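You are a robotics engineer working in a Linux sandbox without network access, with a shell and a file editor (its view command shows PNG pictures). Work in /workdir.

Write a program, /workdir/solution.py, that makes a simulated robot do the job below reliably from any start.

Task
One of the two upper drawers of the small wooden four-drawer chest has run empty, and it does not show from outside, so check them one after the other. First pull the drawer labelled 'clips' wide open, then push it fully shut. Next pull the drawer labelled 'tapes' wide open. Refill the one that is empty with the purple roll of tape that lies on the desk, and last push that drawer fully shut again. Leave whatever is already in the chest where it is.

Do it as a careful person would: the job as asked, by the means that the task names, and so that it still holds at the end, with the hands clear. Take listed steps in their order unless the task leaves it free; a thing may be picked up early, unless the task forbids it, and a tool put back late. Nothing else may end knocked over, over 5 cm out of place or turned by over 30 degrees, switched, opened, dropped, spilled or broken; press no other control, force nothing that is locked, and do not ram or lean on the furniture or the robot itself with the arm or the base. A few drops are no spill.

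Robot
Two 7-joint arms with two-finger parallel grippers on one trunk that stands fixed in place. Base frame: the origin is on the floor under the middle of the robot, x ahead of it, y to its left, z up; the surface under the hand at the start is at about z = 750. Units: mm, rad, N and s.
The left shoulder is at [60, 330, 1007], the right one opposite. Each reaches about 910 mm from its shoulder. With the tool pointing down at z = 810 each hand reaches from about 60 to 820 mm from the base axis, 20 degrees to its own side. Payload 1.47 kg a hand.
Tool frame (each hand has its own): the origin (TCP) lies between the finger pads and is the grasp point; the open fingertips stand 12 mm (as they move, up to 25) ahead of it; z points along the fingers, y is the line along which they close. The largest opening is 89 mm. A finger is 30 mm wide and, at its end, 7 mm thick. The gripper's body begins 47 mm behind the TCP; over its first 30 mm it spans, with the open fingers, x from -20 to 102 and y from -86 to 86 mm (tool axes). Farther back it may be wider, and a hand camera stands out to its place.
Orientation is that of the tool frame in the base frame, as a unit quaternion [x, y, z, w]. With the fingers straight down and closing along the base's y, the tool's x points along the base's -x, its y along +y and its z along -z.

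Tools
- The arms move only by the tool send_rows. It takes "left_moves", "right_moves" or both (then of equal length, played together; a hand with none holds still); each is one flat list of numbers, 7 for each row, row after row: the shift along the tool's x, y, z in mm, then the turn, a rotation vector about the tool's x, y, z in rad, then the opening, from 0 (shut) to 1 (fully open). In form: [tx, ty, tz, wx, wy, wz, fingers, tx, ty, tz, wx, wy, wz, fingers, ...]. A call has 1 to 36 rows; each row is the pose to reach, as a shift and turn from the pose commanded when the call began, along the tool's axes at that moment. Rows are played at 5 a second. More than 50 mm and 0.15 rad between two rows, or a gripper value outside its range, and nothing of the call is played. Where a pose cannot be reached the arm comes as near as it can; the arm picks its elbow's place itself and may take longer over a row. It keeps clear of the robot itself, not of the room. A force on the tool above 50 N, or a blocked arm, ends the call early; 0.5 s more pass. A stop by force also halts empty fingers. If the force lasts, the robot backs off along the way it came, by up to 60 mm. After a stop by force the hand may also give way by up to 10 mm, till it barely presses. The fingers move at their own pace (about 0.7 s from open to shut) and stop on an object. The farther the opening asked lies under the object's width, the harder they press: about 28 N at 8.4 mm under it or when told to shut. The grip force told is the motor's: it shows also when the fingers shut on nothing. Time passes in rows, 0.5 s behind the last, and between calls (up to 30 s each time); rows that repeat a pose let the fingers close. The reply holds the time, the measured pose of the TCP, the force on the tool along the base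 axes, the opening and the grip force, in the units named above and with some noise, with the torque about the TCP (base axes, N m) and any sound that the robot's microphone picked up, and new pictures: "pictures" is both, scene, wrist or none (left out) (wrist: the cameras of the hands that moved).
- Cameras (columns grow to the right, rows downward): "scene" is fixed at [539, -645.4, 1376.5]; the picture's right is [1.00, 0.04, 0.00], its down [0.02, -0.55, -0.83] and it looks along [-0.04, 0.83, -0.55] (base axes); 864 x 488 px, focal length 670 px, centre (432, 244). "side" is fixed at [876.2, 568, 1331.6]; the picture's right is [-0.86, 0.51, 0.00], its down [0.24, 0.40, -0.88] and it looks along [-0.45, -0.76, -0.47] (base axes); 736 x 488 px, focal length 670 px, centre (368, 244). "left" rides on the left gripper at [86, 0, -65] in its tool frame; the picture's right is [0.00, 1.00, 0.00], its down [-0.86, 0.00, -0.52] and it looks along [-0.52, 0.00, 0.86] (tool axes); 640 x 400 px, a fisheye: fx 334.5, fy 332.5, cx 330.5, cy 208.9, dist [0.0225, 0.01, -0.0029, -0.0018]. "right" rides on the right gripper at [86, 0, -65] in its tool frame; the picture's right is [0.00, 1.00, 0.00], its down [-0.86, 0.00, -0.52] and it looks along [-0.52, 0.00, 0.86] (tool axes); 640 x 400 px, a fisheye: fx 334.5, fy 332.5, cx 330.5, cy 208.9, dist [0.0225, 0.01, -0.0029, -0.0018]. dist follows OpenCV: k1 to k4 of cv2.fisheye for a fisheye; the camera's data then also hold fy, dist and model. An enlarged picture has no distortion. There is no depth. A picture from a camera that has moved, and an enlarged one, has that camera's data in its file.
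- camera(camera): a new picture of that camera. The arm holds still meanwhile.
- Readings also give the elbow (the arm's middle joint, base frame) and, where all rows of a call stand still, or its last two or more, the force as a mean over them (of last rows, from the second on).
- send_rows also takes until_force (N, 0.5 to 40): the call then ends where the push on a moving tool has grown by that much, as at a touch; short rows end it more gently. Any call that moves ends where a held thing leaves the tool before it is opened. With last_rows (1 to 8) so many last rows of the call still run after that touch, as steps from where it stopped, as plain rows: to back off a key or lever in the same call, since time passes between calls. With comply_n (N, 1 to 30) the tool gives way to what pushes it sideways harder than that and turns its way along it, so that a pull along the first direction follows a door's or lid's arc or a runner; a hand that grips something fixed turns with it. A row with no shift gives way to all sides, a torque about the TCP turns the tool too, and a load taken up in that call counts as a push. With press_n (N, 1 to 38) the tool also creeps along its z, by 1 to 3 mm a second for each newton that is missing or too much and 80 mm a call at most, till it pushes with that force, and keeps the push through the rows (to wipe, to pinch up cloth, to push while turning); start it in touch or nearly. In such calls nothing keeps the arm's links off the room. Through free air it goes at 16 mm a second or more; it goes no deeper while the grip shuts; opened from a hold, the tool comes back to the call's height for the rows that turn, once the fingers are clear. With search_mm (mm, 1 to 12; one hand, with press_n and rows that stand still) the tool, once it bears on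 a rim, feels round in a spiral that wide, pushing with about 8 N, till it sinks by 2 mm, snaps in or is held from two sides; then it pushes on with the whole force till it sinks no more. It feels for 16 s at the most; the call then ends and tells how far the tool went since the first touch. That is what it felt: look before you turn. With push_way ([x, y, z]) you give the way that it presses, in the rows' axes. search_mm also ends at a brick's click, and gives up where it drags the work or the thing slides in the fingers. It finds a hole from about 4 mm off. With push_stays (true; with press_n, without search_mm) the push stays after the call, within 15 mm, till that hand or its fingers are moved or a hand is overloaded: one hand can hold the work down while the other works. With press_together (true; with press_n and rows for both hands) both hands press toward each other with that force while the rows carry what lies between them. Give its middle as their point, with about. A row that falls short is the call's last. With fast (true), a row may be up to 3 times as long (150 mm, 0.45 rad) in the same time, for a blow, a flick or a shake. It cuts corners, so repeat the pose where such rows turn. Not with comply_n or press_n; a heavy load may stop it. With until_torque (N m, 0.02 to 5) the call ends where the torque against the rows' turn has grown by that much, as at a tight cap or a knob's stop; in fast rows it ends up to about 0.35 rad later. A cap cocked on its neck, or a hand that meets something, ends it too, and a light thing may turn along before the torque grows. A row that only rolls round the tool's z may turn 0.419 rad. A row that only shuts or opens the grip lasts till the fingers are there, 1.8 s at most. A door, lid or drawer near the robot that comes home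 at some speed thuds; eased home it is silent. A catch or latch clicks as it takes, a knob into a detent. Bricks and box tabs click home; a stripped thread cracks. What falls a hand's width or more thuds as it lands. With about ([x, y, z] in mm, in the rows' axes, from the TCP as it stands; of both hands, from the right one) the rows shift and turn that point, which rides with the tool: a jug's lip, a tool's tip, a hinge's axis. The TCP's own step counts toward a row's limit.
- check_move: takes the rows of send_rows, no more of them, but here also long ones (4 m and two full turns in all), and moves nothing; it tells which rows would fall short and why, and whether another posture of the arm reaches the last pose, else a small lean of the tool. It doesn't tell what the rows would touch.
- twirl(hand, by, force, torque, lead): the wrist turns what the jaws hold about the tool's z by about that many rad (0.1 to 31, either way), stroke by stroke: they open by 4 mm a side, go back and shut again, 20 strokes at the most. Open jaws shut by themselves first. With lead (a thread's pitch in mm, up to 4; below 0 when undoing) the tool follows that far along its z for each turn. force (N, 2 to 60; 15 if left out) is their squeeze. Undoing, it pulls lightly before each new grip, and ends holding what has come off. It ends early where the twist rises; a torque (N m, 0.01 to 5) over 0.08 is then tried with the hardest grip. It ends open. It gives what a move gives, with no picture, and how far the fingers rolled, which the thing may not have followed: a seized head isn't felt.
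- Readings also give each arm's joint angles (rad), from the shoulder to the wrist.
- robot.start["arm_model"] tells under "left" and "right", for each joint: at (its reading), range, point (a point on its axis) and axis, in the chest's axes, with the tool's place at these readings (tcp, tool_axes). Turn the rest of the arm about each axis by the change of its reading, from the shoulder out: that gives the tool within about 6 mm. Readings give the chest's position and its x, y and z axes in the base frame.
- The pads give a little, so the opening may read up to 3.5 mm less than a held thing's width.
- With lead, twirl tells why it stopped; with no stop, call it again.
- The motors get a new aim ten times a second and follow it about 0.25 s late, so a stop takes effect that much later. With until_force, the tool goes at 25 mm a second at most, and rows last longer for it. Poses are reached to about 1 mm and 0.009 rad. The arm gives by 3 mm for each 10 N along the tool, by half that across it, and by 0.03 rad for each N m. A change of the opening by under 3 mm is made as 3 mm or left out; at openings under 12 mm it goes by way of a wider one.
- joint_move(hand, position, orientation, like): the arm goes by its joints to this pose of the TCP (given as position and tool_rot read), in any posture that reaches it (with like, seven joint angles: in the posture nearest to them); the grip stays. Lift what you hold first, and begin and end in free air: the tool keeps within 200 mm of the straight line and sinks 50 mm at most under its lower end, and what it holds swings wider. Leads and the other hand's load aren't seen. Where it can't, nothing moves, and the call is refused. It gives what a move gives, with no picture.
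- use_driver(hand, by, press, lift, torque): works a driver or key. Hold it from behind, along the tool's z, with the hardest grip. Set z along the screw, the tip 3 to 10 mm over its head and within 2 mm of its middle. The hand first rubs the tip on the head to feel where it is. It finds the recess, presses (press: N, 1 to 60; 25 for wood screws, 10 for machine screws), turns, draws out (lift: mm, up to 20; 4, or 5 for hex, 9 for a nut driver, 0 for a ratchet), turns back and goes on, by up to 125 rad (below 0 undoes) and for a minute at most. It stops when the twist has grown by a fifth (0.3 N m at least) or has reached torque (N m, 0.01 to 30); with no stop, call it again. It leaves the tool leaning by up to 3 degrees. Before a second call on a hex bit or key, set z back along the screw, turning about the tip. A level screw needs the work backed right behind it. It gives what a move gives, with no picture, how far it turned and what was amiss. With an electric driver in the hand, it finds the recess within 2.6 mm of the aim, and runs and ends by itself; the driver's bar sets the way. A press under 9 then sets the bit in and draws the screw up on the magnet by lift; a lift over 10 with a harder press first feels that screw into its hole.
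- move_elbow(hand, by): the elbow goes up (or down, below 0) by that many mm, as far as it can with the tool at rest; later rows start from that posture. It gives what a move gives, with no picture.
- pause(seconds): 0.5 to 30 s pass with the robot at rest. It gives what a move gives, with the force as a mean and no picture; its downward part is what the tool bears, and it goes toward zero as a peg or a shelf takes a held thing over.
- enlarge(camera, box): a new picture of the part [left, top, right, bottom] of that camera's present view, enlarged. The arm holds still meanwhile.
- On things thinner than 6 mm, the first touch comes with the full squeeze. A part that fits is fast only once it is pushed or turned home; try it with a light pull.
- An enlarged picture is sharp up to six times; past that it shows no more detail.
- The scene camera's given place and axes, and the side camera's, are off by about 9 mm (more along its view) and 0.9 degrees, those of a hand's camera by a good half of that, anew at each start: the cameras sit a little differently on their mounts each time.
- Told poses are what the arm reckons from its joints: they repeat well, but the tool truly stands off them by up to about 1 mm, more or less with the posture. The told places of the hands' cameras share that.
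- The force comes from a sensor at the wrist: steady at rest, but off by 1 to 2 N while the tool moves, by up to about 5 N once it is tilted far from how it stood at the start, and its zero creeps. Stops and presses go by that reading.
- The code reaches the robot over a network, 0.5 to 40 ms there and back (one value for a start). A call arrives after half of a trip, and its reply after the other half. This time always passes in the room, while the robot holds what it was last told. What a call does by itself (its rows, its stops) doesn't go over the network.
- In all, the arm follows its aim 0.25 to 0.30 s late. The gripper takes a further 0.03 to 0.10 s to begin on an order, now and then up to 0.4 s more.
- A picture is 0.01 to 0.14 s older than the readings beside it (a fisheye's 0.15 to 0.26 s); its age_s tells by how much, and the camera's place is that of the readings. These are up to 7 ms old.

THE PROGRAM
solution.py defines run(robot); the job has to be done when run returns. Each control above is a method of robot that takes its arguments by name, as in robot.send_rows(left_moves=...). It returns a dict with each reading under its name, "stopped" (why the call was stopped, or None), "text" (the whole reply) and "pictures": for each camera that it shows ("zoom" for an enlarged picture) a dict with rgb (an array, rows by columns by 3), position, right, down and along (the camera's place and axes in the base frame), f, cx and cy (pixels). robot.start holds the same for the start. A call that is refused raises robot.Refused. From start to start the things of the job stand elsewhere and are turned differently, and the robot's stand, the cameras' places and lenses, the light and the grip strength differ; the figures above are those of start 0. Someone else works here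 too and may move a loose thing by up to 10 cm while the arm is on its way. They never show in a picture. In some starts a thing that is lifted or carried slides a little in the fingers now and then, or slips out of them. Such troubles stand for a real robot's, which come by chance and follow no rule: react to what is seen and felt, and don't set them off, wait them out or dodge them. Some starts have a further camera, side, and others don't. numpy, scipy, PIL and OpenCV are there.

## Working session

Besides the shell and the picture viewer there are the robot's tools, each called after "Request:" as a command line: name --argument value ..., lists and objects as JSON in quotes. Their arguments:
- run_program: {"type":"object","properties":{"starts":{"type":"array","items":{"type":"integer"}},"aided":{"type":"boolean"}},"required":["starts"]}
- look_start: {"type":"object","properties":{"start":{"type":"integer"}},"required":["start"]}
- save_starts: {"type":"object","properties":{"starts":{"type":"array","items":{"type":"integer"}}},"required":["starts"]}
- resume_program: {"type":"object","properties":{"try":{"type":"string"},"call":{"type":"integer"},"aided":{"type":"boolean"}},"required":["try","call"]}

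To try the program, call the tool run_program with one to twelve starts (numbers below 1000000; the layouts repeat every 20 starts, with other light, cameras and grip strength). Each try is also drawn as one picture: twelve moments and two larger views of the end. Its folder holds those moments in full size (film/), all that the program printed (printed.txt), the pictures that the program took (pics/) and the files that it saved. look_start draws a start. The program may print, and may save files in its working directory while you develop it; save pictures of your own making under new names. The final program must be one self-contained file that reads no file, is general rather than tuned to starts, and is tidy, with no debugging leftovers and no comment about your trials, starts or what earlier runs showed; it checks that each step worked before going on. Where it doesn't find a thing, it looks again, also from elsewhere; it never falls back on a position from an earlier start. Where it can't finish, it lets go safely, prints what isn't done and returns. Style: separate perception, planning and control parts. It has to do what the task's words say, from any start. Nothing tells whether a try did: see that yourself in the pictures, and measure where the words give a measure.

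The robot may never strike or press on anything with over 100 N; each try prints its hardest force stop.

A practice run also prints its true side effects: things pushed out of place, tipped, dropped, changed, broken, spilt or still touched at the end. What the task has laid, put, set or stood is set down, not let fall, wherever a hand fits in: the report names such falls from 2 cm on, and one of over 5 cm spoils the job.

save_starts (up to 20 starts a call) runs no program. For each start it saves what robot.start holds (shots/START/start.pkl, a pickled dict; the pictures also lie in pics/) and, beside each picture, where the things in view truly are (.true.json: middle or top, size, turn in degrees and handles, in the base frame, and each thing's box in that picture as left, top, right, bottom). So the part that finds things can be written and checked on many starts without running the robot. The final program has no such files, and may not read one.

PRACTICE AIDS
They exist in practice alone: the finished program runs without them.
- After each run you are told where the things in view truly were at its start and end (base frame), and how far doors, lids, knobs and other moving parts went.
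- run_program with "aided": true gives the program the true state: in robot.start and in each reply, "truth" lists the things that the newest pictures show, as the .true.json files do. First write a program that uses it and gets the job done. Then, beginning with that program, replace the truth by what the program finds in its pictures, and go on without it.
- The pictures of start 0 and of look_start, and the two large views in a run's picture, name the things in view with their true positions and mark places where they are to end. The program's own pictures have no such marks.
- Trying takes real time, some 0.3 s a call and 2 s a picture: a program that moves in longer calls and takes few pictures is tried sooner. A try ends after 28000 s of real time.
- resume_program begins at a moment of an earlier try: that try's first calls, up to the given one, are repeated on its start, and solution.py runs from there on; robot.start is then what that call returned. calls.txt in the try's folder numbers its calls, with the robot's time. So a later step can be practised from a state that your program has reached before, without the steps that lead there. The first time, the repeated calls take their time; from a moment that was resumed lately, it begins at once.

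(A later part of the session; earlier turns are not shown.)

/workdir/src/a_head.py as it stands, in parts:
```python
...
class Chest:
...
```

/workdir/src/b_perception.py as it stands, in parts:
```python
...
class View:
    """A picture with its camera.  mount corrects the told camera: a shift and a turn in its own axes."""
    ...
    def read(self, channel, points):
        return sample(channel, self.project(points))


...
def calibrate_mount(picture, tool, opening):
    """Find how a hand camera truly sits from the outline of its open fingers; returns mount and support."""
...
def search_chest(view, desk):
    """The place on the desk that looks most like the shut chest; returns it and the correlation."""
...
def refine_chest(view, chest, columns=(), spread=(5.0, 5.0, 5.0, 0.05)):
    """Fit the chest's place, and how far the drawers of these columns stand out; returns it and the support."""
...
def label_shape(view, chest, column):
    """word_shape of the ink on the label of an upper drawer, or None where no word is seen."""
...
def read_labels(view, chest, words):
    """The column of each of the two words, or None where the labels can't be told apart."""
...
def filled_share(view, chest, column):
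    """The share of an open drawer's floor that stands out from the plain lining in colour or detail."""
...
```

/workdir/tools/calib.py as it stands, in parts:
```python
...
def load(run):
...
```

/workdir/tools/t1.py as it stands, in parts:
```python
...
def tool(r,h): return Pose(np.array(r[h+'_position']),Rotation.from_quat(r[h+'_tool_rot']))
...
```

```bash
cd /workdir; cat src/b_perception.py
```

```text
# ----------------------------------------------------------------------------------------------
# Perception
# ----------------------------------------------------------------------------------------------

class View:
    """A picture with its camera.  mount corrects the told camera: a shift and a turn in its own axes."""

    def __init__(self, picture, mount=np.zeros(6)):
        self.picture = picture
        self.rgb = picture["rgb"]
        told = Rotation.from_matrix(np.array([picture[k] for k in ("right", "down", "along")], float).T)
        self.position = np.asarray(picture["position"], float) + told.apply(mount[:3])
        self.axes = (told * Rotation.from_rotvec(mount[3:])).as_matrix()
        self.focal = np.array([picture["f"], picture.get("fy", picture["f"])])
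        self.centre = np.array([picture["cx"], picture["cy"]]) - 0.5
        self.fisheye = picture["dist"] if picture.get("model") == "fisheye" else None

    @cached_property
    def light(self):
        return self.rgb.astype(np.float32).mean(axis=2)

    @cached_property
    def _log_colour(self):
        return np.log(self.rgb.astype(np.float32) + 20.0)

    @cached_property
    def warmth(self):
        """Yellow against blue, whatever the shading: high on wood and brass, low on the drawers."""
        return self._log_colour @ np.float32([0.5, 0.5, -1.0])

    @cached_property
    def purple(self):
        """Magenta against green, which a warm or cool light hardly changes; reds are left out."""
        red, green, blue = np.moveaxis(self._log_colour, 2, 0)
        return (red + blue) / 2 - green - np.maximum(red - blue - 0.3, 0.0) * 0.6

    def project(self, points):
        q = (np.asarray(points, float) - self.position) @ self.axes
        if self.fisheye is None:
            return q[..., :2] / np.maximum(q[..., 2:], 1e-3) * self.focal + self.centre
        radius = np.hypot(q[..., 0], q[..., 1]) + 1e-9
        angle = np.minimum(np.arctan2(radius, q[..., 2]), 1.4)
        bent = angle * np.polyval([*self.fisheye[::-1], 1.0], angle ** 2)
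        return q[..., :2] * (bent / radius)[..., None] * self.focal + self.centre

    def contains(self, pixels, margin=2.0):
        size = np.array(self.rgb.shape[1::-1])
        return np.all((pixels >= margin) & (pixels <= size - 1 - margin), axis=-1)

    @cached_property
    def fingers(self):
        """Mask of a hand camera's own fingers: the dark patches that touch the picture's lower edge."""
        if self.fisheye is None:
            return np.zeros(self.light.shape, np.float32)
        dark = cv2.GaussianBlur(self.light, (0, 0), 1.0) < 0.45 * np.median(self.light)
        dark[:self.light.shape[0] * 11 // 20] = False
        _, labels = cv2.connectedComponents(cv2.morphologyEx(dark.astype(np.uint8), cv2.MORPH_OPEN, np.ones((5, 5))))
        mask = np.isin(labels, labels[-1][labels[-1] > 0])
        return cv2.dilate(mask.astype(np.float32), np.ones((5, 5)))

    def shows(self, points):
        pixels = self.project(points)
        return self.contains(pixels) & (sample(self.fingers, pixels) < 0.5)

    def read(self, channel, points):
        return sample(channel, self.project(points))


def sample(channel, pixels):
    """The channel's values at pixels given in an array of any shape."""
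    flat = np.asarray(pixels, np.float32).reshape(-1, 2)
    padded = np.pad(flat, ((0, -len(flat) % 1024), (0, 0))).reshape(-1, 1024, 2)
    values = cv2.remap(channel, padded, None, cv2.INTER_LINEAR, borderMode=cv2.BORDER_REPLICATE)
    return values.ravel()[:len(flat)].reshape(np.shape(pixels)[:-1])


def rays_hit(boxes, eye, targets, limit):
    """For each target, whether the ray from the eye meets a box within limit times the target's distance."""
    direction = targets - eye
    direction = np.where(np.abs(direction) < 1e-9, 1e-9, direction)
    crossings = (boxes - eye) / direction[..., None, None, :]
    enter, leave = crossings.min(axis=-2).max(axis=-1), crossings.max(axis=-2).min(axis=-1)
    return np.any((enter <= leave) & (enter < limit) & (leave > 0), axis=-1)


def pixel_normals(view, points, tangents, outward):
    """Unit vectors in the picture across the edges at these points, on the outward side."""
    pixels = view.project(points)
    along = view.project(points + 0.5 * tangents) - pixels
    normals = along[:, ::-1] * [-1, 1] / (np.linalg.norm(along, axis=1, keepdims=True) + 1e-9)
    return normals * np.sign(np.sum((view.project(points + 0.5 * outward) - pixels) * normals, axis=1))[:, None]


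def contrast(channel, pixels, normals, reach):
    """Mean rise of the channel across an outline; pixels may hold many outlines."""
    return (sample(channel, pixels + reach * normals) - sample(channel, pixels - reach * normals)).mean(axis=-1)


def fit_outline(channel, outline, guess, spread, least_slope, reaches=(6, 4, 3, 2)):
    """Fit a model's outline to the places where the channel rises most steeply.

    outline(parameters) gives a function from parameters to pixels, and the normals there.  spread
    is how far each parameter may be from the guess.  Returns the parameters and the share of the
    outline that lies on an edge.
    """
    parameters, support = np.array(guess, float), 0.0
    for reach in reaches:
        locate, normals = outline(parameters)
        if len(normals) < 12:
            return parameters, 0.0
        pixels = locate(parameters)
        steps = np.arange(-reach - 3, reach + 3.01, 0.25)
        profiles = sample(channel, pixels[:, None] + steps[:, None] * normals[:, None])
        slopes = 4 * gaussian_filter1d(profiles, 3.0, axis=1, order=1) * (np.abs(steps) <= reach)
        edges = pixels + steps[slopes.argmax(axis=1), None] * normals
        found = slopes.max(axis=1) > least_slope

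        def misses(trial):
            return np.sum((locate(trial) - edges) * normals, axis=1)[found]

        parameters = least_squares(lambda trial: np.r_[misses(trial), (trial - guess) / spread], parameters,
                                   loss="soft_l1", f_scale=0.7, x_scale=spread).x
        support = np.sum(np.abs(misses(parameters)) < 1.2) / len(found)
    return parameters, support


def calibrate_mount(picture, tool, opening):
    """Find how a hand camera truly sits from the outline of its open fingers; returns mount and support."""
    points, tangents, outward = [], [], []
    for sign, (start, end, out, count) in itertools.product((-1, 1), FINGER_OUTLINE):
        mirror = np.array([1, sign, 1])
        points.append((np.linspace(start, end, count) + [0, opening / 2, tip_reach(opening)]) * mirror)
        tangents.append(np.tile(np.subtract(end, start) * mirror / 10, (count, 1)))
        outward.append(np.tile(out * mirror, (count, 1)))
    points = tool.to_base(np.concatenate(points))
    told = View(picture)
    normals = pixel_normals(told, points, *(tool.rotation.apply(np.concatenate(v)) for v in (tangents, outward)))
    light = told.light / np.float32(np.median(told.light))

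    shifts = grid(np.arange(-15, 15.1, 1.0), np.arange(-15, 15.1, 1.0), np.arange(-24, 24.1, 3.0))
    scores = contrast(np.minimum(light, 0.7), told.project(points - (shifts @ told.axes.T)[:, None]), normals, 3.0)
    guess = np.r_[shifts[scores.argmax()], 0, 0, 0]
    spread = np.array([8, 8, 8, 0.003, 0.003, 0.008])
    return fit_outline(light, lambda _: (lambda mount: View(picture, mount).project(points), normals),
                       guess, spread, least_slope=0.04)


def search_chest(view, desk):
    """The place on the desk that looks most like the shut chest; returns it and the correlation."""
    pale = np.concatenate([grid([0], y + np.array([-26, -16, 16, 26]), np.linspace(*row, 5)[1:4])
                           for y in COLUMNS for row in (LOWER_ROW, UPPER_ROW)])
    across = np.linspace(-60, 60, 7)
    shelf = (LOWER_ROW[1] + UPPER_ROW[0]) / 2
    wood = np.concatenate([grid([0], [-73, 0, 73], np.unique(pale[:, 2])), grid([0], across, [shelf]),
                           grid([4, 30], across, [CHEST_SIZE[2]]), grid([-8], across, [0])])
    points = np.concatenate([pale, wood])
    template = np.r_[-np.ones(len(pale)), np.ones(len(wood))]

    step, rim = 3.0, 32
    xs, ys = np.arange(250, 1050, step), np.arange(-700, 700, step)
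    plane = np.stack(np.broadcast_arrays(xs[:, None], ys, desk), axis=-1)
    layers = {z: (view.read(view.warmth, plane + z * UP), view.shows(plane + z * UP).astype(np.float32))
              for z in np.unique(points[:, 2])}
    best = (None, 0.0)
    for yaw in np.radians(np.arange(-56, 57, 7)):
        sums = np.zeros((5, len(xs) - 2 * rim, len(ys) - 2 * rim), np.float32)
        for (i, j, _), z, sign in zip(np.rint(about_z(yaw).apply(points) / step).astype(int), points[:, 2], template):
            value, seen = (layer[rim + i:i - rim, rim + j:j - rim] for layer in layers[z])
            sums += np.stack([seen, seen * sign, seen * value, seen * value * sign, seen * value ** 2])
        count = np.maximum(sums[0], 1)
        mean_sign, mean, product, square = sums[1:] / count
        score = (product - mean * mean_sign) / np.sqrt((square - mean ** 2 + 0.003) * (1.001 - mean_sign ** 2))
        score *= np.minimum(count / (0.8 * len(points)), 1.0)
        score *= (plane[rim:-rim, rim:-rim] - view.position) @ about_z(yaw).apply([1, 0, 0]) > 50
        i, j = np.unravel_index(score.argmax(), score.shape)
        if score[i, j] > best[1]:
            best = Chest(plane[rim + i, rim + j], yaw), float(score[i, j])
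    return best


def drawer_outline(view, chest):
    """Visible points on the outlines of the four drawers: box index, place in the box (0 to 1), normals."""
    eye = chest.frame.to_local(view.position)
    boxes = chest.drawer_boxes()
    index, places, tangents, outward = [], [], [], []
    for number, box in enumerate(boxes):
        for along, ends in itertools.product(range(3), itertools.product((0, 1), repeat=2)):
            sides = [axis for axis in range(3) if axis != along]
            facing = [(eye[axis] - box[end, axis]) * (2 * end - 1) > 0 for axis, end in zip(sides, ends)]
            if facing[0] == facing[1]:
                continue
            for share in np.linspace(0.08, 0.92, int((box[1, along] - box[0, along]) / 4)):
                place, out = np.full(3, share), np.zeros(3)
                place[sides], out[sides] = ends, 2 * np.array(ends) - 1
                index.append(number)
                places.append(place)
                tangents.append(np.eye(3)[along])
                outward.append(out)
    index, places, tangents, outward = map(np.array, (index, places, tangents, outward))
    local = boxes[index, 0] + places * (boxes[index, 1] - boxes[index, 0])
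    across = np.cross(tangents, local - eye)
    across *= (np.sign(np.sum(across * outward, axis=1)) / np.linalg.norm(across, axis=1))[:, None]
    knobs = chest.knob_boxes() + np.array([[-1.5], [1.5]])
    hidden = rays_hit(chest.boxes(), eye, local, 0.99) | rays_hit(knobs, eye, local, np.inf)
    hidden |= rays_hit(boxes, eye, local + 1.2 * across, np.inf)
    points = chest.frame.to_base(local)
    keep = ~hidden & view.shows(points)
    turn = chest.frame.rotation
    normals = pixel_normals(view, points, turn.apply(tangents), turn.apply(across))
    return index[keep], places[keep], normals[keep]


def outline_points(chest, index, places):
    boxes = chest.drawer_boxes()[index]
    return chest.frame.to_base(boxes[:, 0] + places * (boxes[:, 1] - boxes[:, 0]))


def measure_pulled(view, chest, column):
    """Roughly how far an upper drawer stands out: the extent that best explains what is pale."""
    eye = chest.frame.to_local(view.position)
    low, high = chest.with_pulled(column, DRAWER_TRAVEL + 8).drawer_boxes()[column]
    xs, ys, zs = (np.arange(a, b, 1.5) for a, b in zip(low, high))
    targets = np.concatenate([grid(xs, ys, [low[2]]), grid(xs, [low[1], high[1]], zs)])
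    targets = targets[view.shows(chest.frame.to_base(targets))]
    front = chest.frame.to_base(grid([0], np.linspace(-90, 90, 40), np.linspace(-15, 110, 30)))
    threshold = np.mean(np.percentile(view.read(view.warmth, front), [12, 75]))
    paleness = np.clip(threshold - view.read(view.warmth, chest.frame.to_base(targets)), -0.15, 0.15)
    distances = np.arange(0.0, DRAWER_TRAVEL + 7, 2.0)
    scores = [paleness[rays_hit(chest.with_pulled(column, d).drawer_boxes(), eye, targets, np.inf)].sum()
              for d in distances]
    return distances[np.argmax(scores)]


def refine_chest(view, chest, columns=(), spread=(5.0, 5.0, 5.0, 0.05)):
    """Fit the chest's place, and how far the drawers of these columns stand out; returns it and the support."""
    def rebuilt(parameters):
        result = Chest(parameters[:3], parameters[3], chest.pulled)
        for column, distance in zip(columns, parameters[4:]):
            result = result.with_pulled(column, distance)
        return result

    def outline(parameters):
        model = rebuilt(np.r_[parameters[:4], np.maximum(parameters[4:], 0.0)])
        index, places, normals = drawer_outline(view, model)
        return lambda trial: view.project(outline_points(rebuilt(trial), index, places)), normals

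    for column in columns:
        chest = chest.with_pulled(column, measure_pulled(view, chest, column))
    guess = np.r_[chest.origin, chest.yaw, [chest.pulled[column] for column in columns]]
    parameters, support = fit_outline(view.warmth, outline, guess, np.r_[spread, [5.0] * len(columns)],
                                      least_slope=0.03, reaches=(10, 7, 4, 3, 2))
    return rebuilt(np.r_[parameters[:4], np.maximum(parameters[4:], 0.0)]), support


def word_shape(word):
    """Where along a lower-case word (0 to 1) its strokes rise above and hang below the small letters."""
    widths = np.array([0.6 if letter in "fijlt" else 1.0 for letter in word])
    stems = (np.cumsum(widths) - widths + 0.3) / widths.sum()
    return np.array([stems[[letter in group for letter in word]].mean() for group in ("bdfhklt", "gjpqy")])


def label_shape(view, chest, column):
    """word_shape of the ink on the label of an upper drawer, or None where no word is seen."""
    ys, zs = COLUMNS[column] + np.arange(27, -27, -0.2), np.arange(UPPER_ROW[1] - 3, KNOB_HEIGHTS[1] + 6, -0.2)
    patch = view.read(view.light, chest.frame.to_base(np.stack(np.broadcast_arrays(0.0, ys, zs[:, None]), axis=-1)))
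    darkness = 1 - cv2.GaussianBlur(patch, (0, 0), 0.8) / cv2.morphologyEx(patch, cv2.MORPH_CLOSE, np.ones((15, 15)))
    ink = darkness > max(0.25, 0.5 * darkness.max())
    if ink.sum() < 200:
        return None
    rows, cols = np.nonzero(ink)
    left, right = np.percentile(cols, [0.5, 99.5])
    band = np.nonzero(ink.sum(axis=1) > 0.5 * ink.sum(axis=1).max())[0]
    margin = 0.25 * (band[-1] - band[0])
    parts = cols[rows < band[0] - margin], cols[rows > band[-1] + margin]
    if min(map(len, parts)) < 5:
        return None
    return np.array([(np.median(part) - left) / (right - left) for part in parts])


def read_labels(view, chest, words):
    """The column of each of the two words, or None where the labels can't be told apart."""
    shapes = [label_shape(view, chest, column) for column in (0, 1)]
    if any(shape is None for shape in shapes):
        return None
    costs = {order: sum(np.abs(shapes[column] - word_shape(word)).sum() for word, column in zip(words, order))
             for order in ((0, 1), (1, 0))}
    best, other = sorted(costs, key=costs.get)
    return dict(zip(words, best)) if costs[other] - costs[best] > 0.15 else None


def filled_share(view, chest, column):
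    """The share of an open drawer's floor that stands out from the plain lining in colour or detail."""
    half = DRAWER_INNER_HALF_WIDTH - 4
    xs, ys = np.arange(DRAWER_FRONT_WALL + 2, 100, 0.5) - chest.pulled[column], np.arange(-half, half, 0.5)
    floor = np.stack(np.broadcast_arrays(xs[:, None], COLUMNS[column] + ys, DRAWER_FLOOR), axis=-1)
    eye = chest.frame.to_local(view.position)
    at_rim = floor + (eye - floor) * (UPPER_ROW[1] + 2 - DRAWER_FLOOR) / (eye[2] - DRAWER_FLOOR)
    floor = floor[(at_rim[:, 0, 0] > xs[0]) & (at_rim[:, 0, 0] < -5)]
    light, warmth, purple = (cv2.GaussianBlur(view.read(channel, chest.frame.to_base(floor)), (0, 0), 1.2)
                             for channel in (np.log(view.light + 20), view.warmth, view.purple))
    odd = np.abs(light - median_filter(light, 21, mode="nearest")) > 0.13
    odd |= np.hypot(warmth - np.median(warmth), purple - np.median(purple)) > 0.16
    return float(odd.mean())


def search_roll(view, level):
    """The place on a level surface that looks most like the purple roll; returns it and the score."""
    step = 2.0
    xs, ys = np.arange(150, 950, step), np.arange(-650, 750, step)
    plane = np.stack(np.broadcast_arrays(xs[:, None], ys, level + 0.75 * ROLL_HEIGHT), axis=-1)
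    seen = view.shows(plane)
    purple = np.clip((view.read(view.purple, plane) - 0.02) / 0.1, 0.0, 1.0) * seen
    offsets = np.arange(-24, 25) * step
    radius = np.hypot(offsets[:, None], offsets)
    ring = (radius > ROLL_CORE_RADIUS - 1) & (radius < ROLL_RADIUS + 1)
    around = (radius > ROLL_RADIUS + 12) & (radius < 48)
    score = cv2.filter2D(purple.astype(np.float32), -1, ring / ring.sum() - 2 * around / around.sum())
    i, j = np.unravel_index(score.argmax(), score.shape)
    return Roll(np.r_[plane[i, j, :2], level + ROLL_HEIGHT / 2], UP), float(score[i, j])


def refine_roll(view, roll, spread=(8.0, 8.0, 4.0, 0.1, 0.1), hidden=None):
    """Fit the roll's place and axis to its outline and its core; returns it and the support."""
    first = np.cross(roll.axis, np.eye(3)[np.argmin(np.abs(roll.axis))])
    first /= np.linalg.norm(first)
    basis = np.array([first, np.cross(roll.axis, first), roll.axis])
    angles = np.linspace(0, 2 * np.pi, 60, endpoint=False)
    radial = np.stack([np.cos(angles), np.sin(angles), 0 * angles], axis=1) @ basis

    def turn(parameters):
        return Rotation.from_rotvec(parameters[3:] @ basis[:2])

    def outline(parameters):
        eye = turn(parameters).inv().apply(view.position - parameters[:3])
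        top = np.sign(eye @ roll.axis) * ROLL_HEIGHT / 2 * roll.axis
        wall_shows = radial @ eye > ROLL_RADIUS
        rim = ROLL_RADIUS * radial + np.where(wall_shows[:, None], -top, top)
        local = np.concatenate([rim, ROLL_CORE_RADIUS * radial + top])
        inward = turn(parameters).apply(np.concatenate([-radial, radial]))
        points = parameters[:3] + turn(parameters).apply(local)
        normals = pixel_normals(view, points, np.cross(inward, turn(parameters).apply(roll.axis)), inward)
        keep = view.contains(view.project(points), 4.0)
        if hidden is not None:
            keep &= ~hidden(points)
        return lambda trial: view.project(trial[:3] + turn(trial).apply(local[keep])), normals[keep]

    guess = np.r_[roll.centre, 0, 0]
    locate, normals = outline(guess)
    if len(normals) < 12:
        return roll, 0.0
    shifts = grid(*[np.arange(-12, 12.1, 1.0)] * 2) @ view.axes[:, :2].T
    scores = contrast(view.purple, np.array([locate(guess + np.r_[shift, 0, 0]) for shift in shifts]), normals, 3.0)
    guess[:3] += shifts[scores.argmax()]
    parameters, support = fit_outline(view.purple, outline, guess, np.array(spread), least_slope=0.012)
    return Roll(parameters[:3], turn(parameters).apply(roll.axis)), support
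```

```bash
cd /workdir; cat tools/base.py tools/t1.py tools/cam.py tools/mont.py; cat solution.py | tail -60
```

```text
import numpy as np, pickle, cv2
from scipy.spatial.transform import Rotation as Rot

def pose(r,h):
    return np.array(r[h+'_position'],float), Rot.from_quat(r[h+'_tool_rot'])
DOWN=Rot.from_quat([0,1,0,0])
def ori(pitch=0,yaw=0,side=0):
    return Rot.from_euler('z',yaw,degrees=True)*Rot.from_euler('x',side,degrees=True)*Rot.from_euler('y',-pitch,degrees=True)*DOWN
class A:
    def __init__(s,robot):
        s.r=robot; s.last=robot.start; s.log=[]; s.g={'left':1,'right':1}; s.cmd={h:pose(s.last,h) for h in s.g}
    def rec(s,tag,r):
        s.log.append((tag,{k:v for k,v in r.items()}))
    def rows(s,h,p,R,g,step=40,rs=0.12):
        p0,R0=s.cmd[h]
        d=R0.inv().apply(np.array(p)-p0); w=(R0.inv()*R).as_rotvec()
        n=int(max(1,np.ceil(np.linalg.norm(d)/step),np.ceil(np.linalg.norm(w)/rs)))
        return [float(x) for i in range(1,n+1) for x in [*(d*i/n),*(w*i/n),g]]
    def go(s,h,p,R=None,g=None,step=40,hold=0,**k):
        if R is None: R=s.cmd[h][1]
        if g is None: g=s.g[h]
        s.g[h]=g
        rows=s.rows(h,p,R,g,step); rows+=rows[-7:]*hold
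        r=s.r.send_rows(**{h+'_moves':rows},**k)
        s.last=r
        q,Q=pose(r,h)
        s.cmd[h]=(np.array(p,float),R) if (not r['stopped'] and np.linalg.norm(q-p)<3) else (q,Q)
        print('go',np.round(p,1),'err',np.round(q-p,1),round((Q.inv()*R).magnitude(),3),'F',r[h+'_ft_force'],'w',r[h+'_gripper_width'],r[h+'_grasp_force'],r['stopped'],'t',r['time'])
        return r
    def pic(s,cam,tag):
        r=s.r.camera(camera=cam); s.rec(tag,r); return r
    def zoom(s,cam,box,tag):
        r=s.r.enlarge(camera=cam,box=box); s.rec(tag,r); return r
    def save(s,n='log.pkl'):
        pickle.dump(s.log,open(n,'wb'))
def truth(r,name,key='centre'):
    for t in r['truth']:
        if t['name']==name and key in t: return t

def show(r):
    print('    ',[(t['name'][:6],t.get('now',t.get('tilt')),t.get('centre')) for t in r['truth'] if t['name'][:6] in ("'tapes","small ","plum w") and 'centre' in t], [l for l in r['text'].split('\n') if 'hear' in l])
import sys,pickle,json,glob,time
exec(open('src/a_head.py').read()+open('src/b_perception.py').read())
def tool(r,h): return Pose(np.array(r[h+'_position']),Rotation.from_quat(r[h+'_tool_rot']))
if __name__=='__main__':
  M=[]
  for s in range(20):
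    d=pickle.load(open(f'shots/{s}/start.pkl','rb')); T={}
    for f in glob.glob(f'shots/{s}/pics/*.true.json'):
        for t in json.load(open(f))['things']:
            if 'centre' in t: T[t['name']]=t
    org=(np.array(T["'clips' drawer"]['handles'][0])+T["'tapes' drawer"]['handles'][0])/2+[13,0,-68]; tp=np.array(T['plum washi tape']['centre'])
    out=f'{s:2d}'
    for h in ('left','right','scene','side'):
        m=np.zeros(6)
        if h in('left','right'):
            m,sup=calibrate_mount(d['pictures'][h],tool(d,h),d[h+'_gripper_width']); M.append(m)
            v=View(d['pictures'][h],m); t0=time.time(); c,sc=search_chest(v,750.); dt=time.time()-t0
            out+=f' | {h[0]} {sup:.2f} chest {sc:.2f} {np.linalg.norm(c.origin-org):4.0f} {np.degrees(c.yaw):3.0f}'
        v=View(d['pictures'][h],m); r,sc=search_roll(v,750.)
        out+=f' roll {sc:.2f} {np.linalg.norm(r.centre-tp):4.0f}'
    print(out)
  M=np.array(M); print(M.mean(0).round(4),M.std(0).round(4),dt)
import numpy as np, cv2, pickle
from scipy.spatial.transform import Rotation
class View:
    def __init__(s,pic,mount=None,off=0.5):
        s.rgb=pic['rgb']; s.pic=pic
        A=np.array([pic['right'],pic['down'],pic['along']],float).T
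        s.axes=Rotation.from_matrix(A).as_matrix(); s.position=np.array(pic['position'],float)
        if mount is not None:
            s.position=s.position+s.axes@mount[:3]; s.axes=s.axes@Rotation.from_rotvec(mount[3:]).as_matrix()
        s.f=np.array([pic['f'],pic.get('fy',pic['f'])]); s.c=np.array([pic['cx'],pic['cy']])-off
        s.dist=pic.get('dist') if pic.get('model')=='fisheye' else None
    def project(s,P):
        q=(np.asarray(P,float)-s.position)@s.axes
        if s.dist is None: return q[...,:2]/q[...,2:]*s.f+s.c
        r=np.hypot(q[...,0],q[...,1])+1e-9; t=np.arctan2(r,q[...,2]); t2=t*t; k=s.dist
        d=t*(1+t2*(k[0]+t2*(k[1]+t2*(k[2]+t2*k[3]))))
        return q[...,:2]*(d/r)[...,None]*s.f+s.c
def sample(im,uv,interp=cv2.INTER_LINEAR):
    uv=np.asarray(uv,np.float32); sh=uv.shape[:-1]
    m=uv.reshape(-1,sh[-1],2) if uv.ndim>2 else uv[None]
    o=cv2.remap(im,m,None,interp,borderMode=cv2.BORDER_REPLICATE)
    return o.reshape(sh+im.shape[2:])
def logs(run): return pickle.load(open(f'runs/{run}/log.pkl','rb'))
def pic(r): return list(r['pictures'].values())[0]
def tr(r,name):
    for t in r['truth']:
        if t['name']==name and 'centre' in t: return t
import sys,cv2,numpy as np
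# mont.py out cols w files...
out,cols,w=sys.argv[1],int(sys.argv[2]),int(sys.argv[3])
ims=[]
for f in sys.argv[4:]:
    im=cv2.imread(f); s=w/im.shape[1]; im=cv2.resize(im,None,fx=s,fy=s,interpolation=cv2.INTER_AREA if s<1 else cv2.INTER_CUBIC)[:,:w]
    im=np.pad(im,((0,0),(0,w-im.shape[1]),(0,0)))
    cv2.putText(im,'/'.join(x for x in f.split('/') if x not in('runs','pics'))[-34:-4],(4,16),0,0.5,(0,0,255),1); ims.append(im)
rows=[]
for i in range(0,len(ims),cols):
    r=ims[i:i+cols]; h=max(x.shape[0] for x in r)
    r=[np.pad(x,((0,h-x.shape[0]),(0,0),(0,0))) for x in r]+[np.zeros((h,w,3),np.uint8)]*(cols-len(r))
    rows.append(np.hstack(r))
cv2.imwrite(out,np.vstack(rows))
import numpy as np, pickle, cv2
from scipy.spatial.transform import Rotation as Rot

def pose(r,h):
    return np.array(r[h+'_position'],float), Rot.from_quat(r[h+'_tool_rot'])
DOWN=Rot.from_quat([0,1,0,0])
def ori(pitch=0,yaw=0,side=0):
    return Rot.from_euler('z',yaw,degrees=True)*Rot.from_euler('x',side,degrees=True)*Rot.from_euler('y',-pitch,degrees=True)*DOWN
class A:
    def __init__(s,robot):
        s.r=robot; s.last=robot.start; s.log=[]; s.g={'left':1,'right':1}; s.cmd={h:pose(s.last,h) for h in s.g}
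    def rec(s,tag,r):
        s.log.append((tag,{k:v for k,v in r.items()}))
    def rows(s,h,p,R,g,step=40,rs=0.12):
        p0,R0=s.cmd[h]
        d=R0.inv().apply(np.array(p)-p0); w=(R0.inv()*R).as_rotvec()
        n=int(max(1,np.ceil(np.linalg.norm(d)/step),np.ceil(np.linalg.norm(w)/rs)))
        return [float(x) for i in range(1,n+1) for x in [*(d*i/n),*(w*i/n),g]]
    def go(s,h,p,R=None,g=None,step=40,hold=0,**k):
        if R is None: R=s.cmd[h][1]
        if g is None: g=s.g[h]
        s.g[h]=g
        rows=s.rows(h,p,R,g,step); rows+=rows[-7:]*hold
        r=s.r.send_rows(**{h+'_moves':rows},**k)
        s.last=r
        q,Q=pose(r,h)
        s.cmd[h]=(np.array(p,float),R) if (not r['stopped'] and np.linalg.norm(q-p)<3) else (q,Q)
        print('go',np.round(p,1),'err',np.round(q-p,1),round((Q.inv()*R).magnitude(),3),'F',r[h+'_ft_force'],'w',r[h+'_gripper_width'],r[h+'_grasp_force'],r['stopped'],'t',r['time'])
        return r
    def pic(s,cam,tag):
        r=s.r.camera(camera=cam); s.rec(tag,r); return r
    def zoom(s,cam,box,tag):
        r=s.r.enlarge(camera=cam,box=box); s.rec(tag,r); return r
    def save(s,n='log.pkl'):
        pickle.dump(s.log,open(n,'wb'))
def truth(r,name,key='centre'):
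    for t in r['truth']:
        if t['name']==name and key in t: return t

def show(r):
    print('    ',[(t['name'][:6],t.get('now',t.get('tilt')),t.get('centre')) for t in r['truth'] if t['name'][:6] in ("'tapes","small ","plum w") and 'centre' in t], [l for l in r['text'].split('\n') if 'hear' in l])
def campose(cam,R):
    return np.array(cam)-R.apply([86,0,-65])
def run(robot):
    a=A(robot); a.rec('start',robot.start)
    k1=np.array(truth(robot.start,"'clips' drawer")['handles'][0]); k2=np.array(truth(robot.start,"'tapes' drawer")['handles'][0])
    m=(k1+k2)/2
    def look(h,dist,elev,yaw,tag,side=0):
        R=ori(90-elev-31,yaw,side)
        c=m+[13,0,-18]-R.apply([-0.52,0,0.86])*dist
        a.go(h,campose(c,R),R,g=1,hold=1); a.pic(h,'early'); robot.pause(seconds=0.5); a.pic(h,'mid'); robot.pause(seconds=1.5); a.pic(h,tag)
    look('right',300,45,0,'cal');look('right',220,40,-30,'cal');look('right',220,50,15,'cal');look('right',190,36,0,'front')
    a.save()
    print('\n'*2000)
```

View /workdir/start0/pics/000_scene.png

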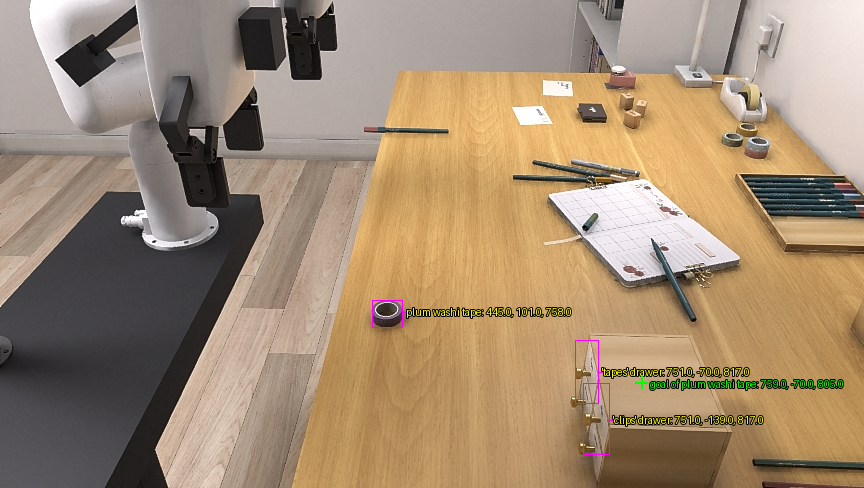

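```bash
cd /workdir; cat > tools/t2.py <<'E'
import sys
sys.path.insert(0,'tools')
exec(open('tools/t1.py').read().split("if __name__")[0])
def tr(r,name):
    for t in r['truth']:
        if t['name']==name and 'centre' in t: return t
for run in ['005_start18','005_start16','005_start3','005_start12','005_start7','005_start9']:
    L=pickle.load(open(f'runs/{run}/log.pkl','rb'))
    print(run,[t for t,_ in L])
L=pickle.load(open(f'runs/005_start18/log.pkl','rb'))
for t,r in L:
    print(t,list(r['pictures']), [(x['name'][:7],x.get('now'),x.get('centre')) for x in r['truth'] if x['name'][:6] in ("'tapes","'clips","small ")])
E
python3 tools/t2.py
```

```text
005_start18 ['start', 'cal', 'cal', 'cal', 'tape', 'cal', 'cal', 'cal', 'front', 'frontz', 'open', 'openz', 'front', 'frontz', 'open', 'openz', 'sideopen']
005_start16 ['start', 'cal', 'cal', 'cal', 'tape', 'cal', 'cal', 'cal', 'front', 'frontz', 'open', 'openz', 'front', 'frontz', 'open', 'openz', 'sideopen']
005_start3 ['start', 'cal', 'cal', 'cal', 'tape', 'cal', 'cal', 'cal', 'front', 'frontz', 'open', 'openz', 'front', 'frontz', 'open', 'openz', 'sideopen']
005_start12 ['start', 'cal', 'cal', 'cal', 'tape', 'cal', 'cal', 'cal', 'front', 'frontz', 'open', 'openz', 'front', 'frontz', 'open', 'openz', 'sideopen']
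005_start7 ['start', 'cal', 'cal', 'cal', 'tape', 'cal', 'cal', 'cal', 'front', 'frontz', 'open', 'openz', 'front', 'frontz', 'open', 'openz', 'sideopen']
005_start9 ['start', 'cal', 'cal', 'cal', 'tape', 'cal', 'cal', 'cal', 'front', 'frontz', 'open', 'openz', 'front', 'frontz', 'open', 'openz', 'sideopen']
start ['scene', 'right', 'left', 'side'] [("'clips'", 0.0, [801.0, -89.0, 817.0]), ("'tapes'", 0.0, [801.0, -20.0, 817.0])]
cal ['left'] [("'clips'", 0.0, [801.0, -89.0, 817.0]), ("'tapes'", 0.0, [801.0, -20.0, 817.0]), ('small d', None, [811.0, -55.0, 799.0])]
cal ['left'] [("'clips'", 0.0, [801.0, -89.0, 817.0]), ("'tapes'", 0.0, [801.0, -20.0, 817.0]), ('small d', None, [811.0, -55.0, 799.0])]
cal ['left'] [("'clips'", 0.0, [801.0, -89.0, 817.0]), ("'tapes'", 0.0, [801.0, -20.0, 817.0]), ('small d', None, [811.0, -55.0, 799.0])]
tape ['left'] [("'clips'", 0.0, [801.0, -89.0, 817.0]), ("'tapes'", 0.0, [801.0, -20.0, 817.0]), ("'tapes'", None, None)]
cal ['right'] [("'clips'", 0.0, [801.0, -89.0, 817.0]), ("'tapes'", 0.0, [801.0, -20.0, 817.0]), ("'tapes'", None, None), ('small d', None, [811.0, -55.0, 799.0])]
cal ['right'] [("'clips'", 0.0, [801.0, -89.0, 817.0]), ("'tapes'", 0.0, [801.0, -20.0, 817.0]), ("'tapes'", None, None), ('small d', None, [811.0, -55.0, 799.0])]
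cal ['right'] [("'clips'", 0.0, [801.0, -89.0, 817.0]), ("'tapes'", 0.0, [801.0, -20.0, 817.0]), ("'tapes'", None, None), ('small d', None, [811.0, -55.0, 799.0])]
front ['right'] [("'clips'", 0.0, [801.0, -89.0, 817.0]), ("'tapes'", 0.0, [801.0, -20.0, 817.0]), ("'tapes'", None, None), ('small d', None, [811.0, -55.0, 799.0])]
frontz ['zoom'] [("'clips'", 0.0, [801.0, -89.0, 817.0]), ("'tapes'", 0.0, [801.0, -20.0, 817.0]), ("'tapes'", None, None), ('small d', None, [811.0, -55.0, 799.0])]
open ['right'] [("'clips'", 90.0, [711.0, -88.0, 817.0]), ("'tapes'", 0.0, [801.0, -20.0, 817.0]), ("'tapes'", None, None), ('small d', None, [810.0, -54.0, 799.0])]
openz ['zoom'] [("'clips'", 90.0, [711.0, -88.0, 817.0]), ("'tapes'", 0.0, [801.0, -20.0, 817.0]), ("'tapes'", None, None), ('small d', None, [810.0, -54.0, 799.0])]
front ['right'] [("'clips'", -0.0, [803.0, -89.0, 817.0]), ("'tapes'", 0.0, [803.0, -20.0, 817.0]), ("'tapes'", None, None), ('small d', None, [812.0, -55.0, 799.0])]
frontz ['zoom'] [("'clips'", -0.0, [803.0, -89.0, 817.0]), ("'tapes'", 0.0, [803.0, -20.0, 817.0]), ("'tapes'", None, None), ('small d', None, [812.0, -55.0, 799.0])]
open ['right'] [("'clips'", 0.1, [802.0, -88.0, 817.0]), ("'tapes'", 90.0, [712.0, -19.0, 817.0]), ("'tapes'", None, None), ('small d', None, [812.0, -54.0, 799.0])]
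openz ['zoom'] [("'clips'", 0.1, [802.0, -88.0, 817.0]), ("'tapes'", 90.0, [712.0, -19.0, 817.0]), ("'tapes'", None, None), ('small d', None, [812.0, -54.0, 799.0])]
sideopen ['right'] [("'clips'", 0.1, [802.0, -88.0, 817.0]), ("'tapes'", 90.0, [712.0, -19.0, 817.0]), ("'tapes'", None, None), ('small d', None, [812.0, -54.0, 799.0])]
```

```bash
cd /workdir; cat > tools/t2.py <<'E'
import sys
sys.path.insert(0,'tools')
exec(open('tools/t1.py').read().split("if __name__")[0])
np.set_printoptions(suppress=True,linewidth=200)
def tr(r,name,key='centre'):
    for t in r['truth']:
        if t['name']==name and key in t: return t
def pic(r): return list(r['pictures'].values())[0]
def true_chest(r):
    a,b=tr(r,"'clips' drawer"),tr(r,"'tapes' drawer")
    ha=np.array(a['handles'][0])+[a['now'],0,0]; hb=np.array(b['handles'][0])+[b['now'],0,0]
    return Chest((ha+hb)/2+[13,0,-68],0.0,(a['now'],b['now']))
if __name__=='__main__':
  for run in ['005_start18','005_start16','005_start3','005_start12','005_start7','005_start9']:
    L=pickle.load(open(f'runs/{run}/log.pkl','rb'))
    st=L[0][1]
    M={h:calibrate_mount(st['pictures'][h],tool(st,h),st[h+'_gripper_width'])[0] for h in ('left','right')}
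    print(run,M['right'].round(3))
    ch=None
    for t,r in L[1:]:
        if t in('front','frontz','open','openz','sideopen'):
            v=View(pic(r),M['right']); T=true_chest(r)
            if ch is None: ch,sc=search_chest(v,750.)
            t0=time.time()
            c,sup=refine_chest(v,ch,(0,1) if t.startswith('front') else (int(np.argmax(T.pulled)),))
            if t=='front': ch=replace(c,pulled=(0.,0.))
            extra=''
            if t=='frontz': extra=(read_labels(v,c,('clips','tapes')),[label_shape(v,c,k).round(2) if label_shape(v,c,k) is not None else None for k in (0,1)])
            if t.startswith('open'): extra=round(filled_share(v,c,int(np.argmax(T.pulled))),3)
            print(f'  {t:8s} sup {sup:.2f} err',(c.origin-T.origin).round(1),round(np.degrees(c.yaw),1),np.round(c.pulled,1),T.pulled,extra,round(time.time()-t0,1))
E
python3 tools/t2.py
```

```text
005_start18 [-3.064 -0.304  0.867 -0.     0.001  0.008]
  front    sup 0.98 err [ 0.3 -0.5 -4.9] -0.5 [0. 0.] (0.0, 0.0)  0.7
  frontz   sup 0.85 err [ 0.5 -0.8 -4.1] -0.2 [0. 0.] (0.0, 0.0) ({'clips': 0, 'tapes': 1}, [array([0.38, 0.56]), array([0.12, 0.43])]) 0.6
  open     sup 0.99 err [ 3.7 -0.7 -5. ] -0.5 [92.1  0. ] (90.0, 0.0) 0.204 0.4
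  openz    sup 0.77 err [ 5.2 -0.8 -6.8] -0.6 [93.3  0. ] (90.0, 0.0) 0.205 0.5
  front    sup 0.94 err [ 2.5 -0.5 -2.6] -0.3 [0. 0.] (-0.0, 0.0)  0.7
  frontz   sup 0.86 err [ 1.4 -0.9 -3.1] 0.2 [0. 0.] (-0.0, 0.0) ({'clips': 0, 'tapes': 1}, [array([0.39, 0.56]), array([0.11, 0.42])]) 0.6
  open     sup 0.97 err [ 2.8 -1.5 -4.2] -1.1 [ 0.  92.2] (0.1, 90.0) 0.0 0.4
  openz    sup 0.79 err [ 4.4 -1.  -6. ] -0.8 [ 0.  93.3] (0.1, 90.0) 0.0 0.5
  sideopen sup 0.77 err [ 1.1 -5.  -7.1] -0.8 [ 0.  92.9] (0.1, 90.0)  0.4
005_start16 [ 2.776  5.185 -5.315 -0.001  0.     0.002]
  front    sup 0.99 err [ 1.6  0.8 -3.2] -0.4 [0. 0.] (0.0, 0.0)  0.7
  frontz   sup 0.89 err [ 1.5  0.6 -2.4] -0.1 [0. 0.] (0.0, 0.0) ({'clips': 0, 'tapes': 1}, [array([0.38, 0.56]), array([0.13, 0.43])]) 0.6
  open     sup 0.97 err [ 3.9 -0.5 -5. ] 0.2 [92.3  0. ] (90.0, 0.0) 0.192 0.4
  openz    sup 0.76 err [ 5.5 -0.6 -5.8] 0.3 [93.2  0. ] (90.0, 0.0) 0.222 0.5
  front    sup 0.94 err [ 2.7  0.8 -3. ] 0.2 [0. 0.] (-0.0, 0.0)  0.7
  frontz   sup 0.78 err [ 2.7  0.8 -2.1] 0.6 [0. 0.] (-0.0, 0.0) ({'clips': 0, 'tapes': 1}, [array([0.38, 0.55]), array([0.11, 0.43])]) 0.6
  open     sup 0.92 err [ 3.8 -2.1 -4.1] -0.5 [ 0.  92.4] (0.1, 90.0) 0.0 0.4
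  openz    sup 0.82 err [ 5.7 -1.7 -5.8] -0.2 [ 0.  93.5] (0.1, 90.0) 0.0 0.5
  sideopen sup 0.76 err [ 3.2 -0.7 -6.1] -0.2 [ 0.  93.2] (0.1, 90.0)  0.4
005_start3 [-3.675  1.745 -9.703 -0.    -0.    -0.005]
  front    sup 0.95 err [ 1.   2.3 -2.6] 0.0 [0. 0.] (0.0, 0.0)  0.7
  frontz   sup 0.84 err [ 1.1  2.5 -1.9] -0.1 [0. 0.] (0.0, 0.0) ({'clips': 0, 'tapes': 1}, [array([0.39, 0.56]), array([0.12, 0.43])]) 0.7
  open     sup 0.97 err [ 3.7 -0.3 -4.1] 0.3 [92.1  0. ] (90.0, 0.0) 0.202 0.5
  openz    sup 0.92 err [ 5.6 -0.3 -5.6] 0.1 [93.3  0. ] (90.0, 0.0) 0.214 0.5
  front    sup 0.92 err [ 2.2  1.2 -1.2] -0.0 [0. 0.] (0.0, 0.0)  0.7
  frontz   sup 0.82 err [ 2.3  1.3 -0.9] 0.3 [0. 0.] (0.0, 0.0) ({'clips': 0, 'tapes': 1}, [array([0.38, 0.56]), array([0.12, 0.43])]) 0.7
  open     sup 1.00 err [ 4.4 -1.4 -4. ] -0.4 [ 0.  92.1] (0.0, 90.0) 0.0 0.5
  openz    sup 0.88 err [ 6.3 -0.8 -5.6] -0.2 [ 0.  93.4] (0.0, 90.0) 0.0 0.5
  sideopen sup 0.76 err [ 1.7 -3.4 -6.4] 0.0 [ 0. 93.] (0.0, 90.0)  0.4
005_start12 [-0.261  0.186 -6.73  -0.001  0.    -0.004]
  front    sup 0.90 err [ 2.3  0.  -4. ] -0.0 [0. 0.] (0.0, 0.0)  0.7
  frontz   sup 0.82 err [ 2.7  0.2 -3.1] -0.2 [0. 0.] (0.0, 0.0) ({'clips': 0, 'tapes': 1}, [array([0.38, 0.56]), array([0.12, 0.43])]) 0.6
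  open     sup 0.97 err [ 3.8  0.4 -5.8] 0.1 [92.1  0. ] (90.0, 0.1) 0.214 0.4
  openz    sup 0.91 err [ 5.4  0.7 -7.5] 0.0 [93.3  0. ] (90.0, 0.1) 0.215 0.4
  front    sup 0.90 err [ 3.2  0.6 -3. ] 0.4 [0. 0.] (0.0, 0.2)  0.7
  frontz   sup 0.80 err [ 3.4  0.7 -2.7] 0.6 [0.  0.1] (0.0, 0.2) ({'clips': 0, 'tapes': 1}, [array([0.38, 0.56]), array([0.12, 0.43])]) 0.7
  open     sup 0.92 err [ 3.5 -1.  -5.2] -0.3 [ 0.  91.8] (0.1, 90.0) 0.0 0.4
  openz    sup 0.59 err [ 5.4  0.5 -7.3] 0.0 [ 0.  90.5] (0.1, 90.0) 0.0 0.5
  sideopen sup 0.85 err [ 1.9 -1.7 -5.3] -0.4 [ 0.  91.3] (0.1, 90.0)  0.4
005_start7 [-2.468 -1.541 -9.639 -0.001 -0.001 -0.002]
  front    sup 0.99 err [ 0.3  1.4 -3.5] 0.0 [0. 0.] (0.0, 0.0)  0.7
  frontz   sup 0.81 err [ 0.9  1.8 -2.6] 0.5 [0. 0.] (0.0, 0.0) ({'clips': 0, 'tapes': 1}, [array([0.39, 0.56]), array([0.12, 0.42])]) 0.6
  open     sup 0.89 err [ 1.1 -0.5 -5.5] 0.6 [91.9  0. ] (90.0, 0.0) 0.191 0.5
  openz    sup 0.67 err [-1.   0.5 -2.6] 0.3 [87.7  0. ] (90.0, 0.0) 0.184 0.5
  front    sup 0.96 err [ 2.1  0.1 -3.3] 0.8 [0. 0.] (0.0, 0.0)  0.7
  frontz   sup 0.80 err [ 2.2  0.2 -2.6] 0.9 [0. 0.] (0.0, 0.0) ({'clips': 0, 'tapes': 1}, [array([0.39, 0.56]), array([0.13, 0.43])]) 0.6
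  open     sup 0.99 err [ 2.1 -0.1 -3.9] 0.1 [ 0.  91.8] (0.2, 90.0) 0.0 0.4
  openz    sup 0.64 err [ 3.3 -0.2 -4.8] -0.0 [ 0.  92.8] (0.2, 90.0) 0.0 0.4
  sideopen sup 0.86 err [ 2.8 -1.6 -6.5] 0.3 [ 0.  93.5] (0.2, 90.0)  0.4
005_start9 [-6.059 -2.896 10.94  -0.001 -0.    -0.002]
  front    sup 0.92 err [-0.4  1.4 -3.5] -0.1 [0. 0.] (0.0, 0.0)  0.7
  frontz   sup 0.87 err [ 0.3  1.7 -3.1] -0.0 [0. 0.] (0.0, 0.0) ({'clips': 0, 'tapes': 1}, [array([0.38, 0.55]), array([0.13, 0.43])]) 0.6
  open     sup 0.99 err [ 2.1 -0.4 -5.8] 0.4 [92.2  0. ] (90.0, 0.0) 0.188 0.4
  openz    sup 0.85 err [ 3.7 -0.2 -7. ] 0.2 [93.7  0. ] (90.0, 0.0) 0.22 0.4
  front    sup 0.90 err [ 0.7  1.  -2.9] 0.7 [0. 0.] (0.0, 0.0)  0.7
  frontz   sup 0.76 err [ 1.2  1.2 -2.3] 1.0 [0. 0.] (0.0, 0.0) ({'clips': 0, 'tapes': 1}, [array([0.38, 0.56]), array([0.13, 0.43])]) 0.6
  open     sup 0.91 err [ 2.5 -1.8 -5.1] -0.4 [ 0.  92.3] (0.0, 90.0) 0.0 0.4
  openz    sup 0.68 err [ 3.9 -1.5 -6.7] -0.2 [ 0.  93.5] (0.0, 90.0) 0.0 0.4
  sideopen sup 0.86 err [ 1.  -0.8 -6.2] 0.0 [ 0.  93.4] (0.0, 90.0)  0.4
```

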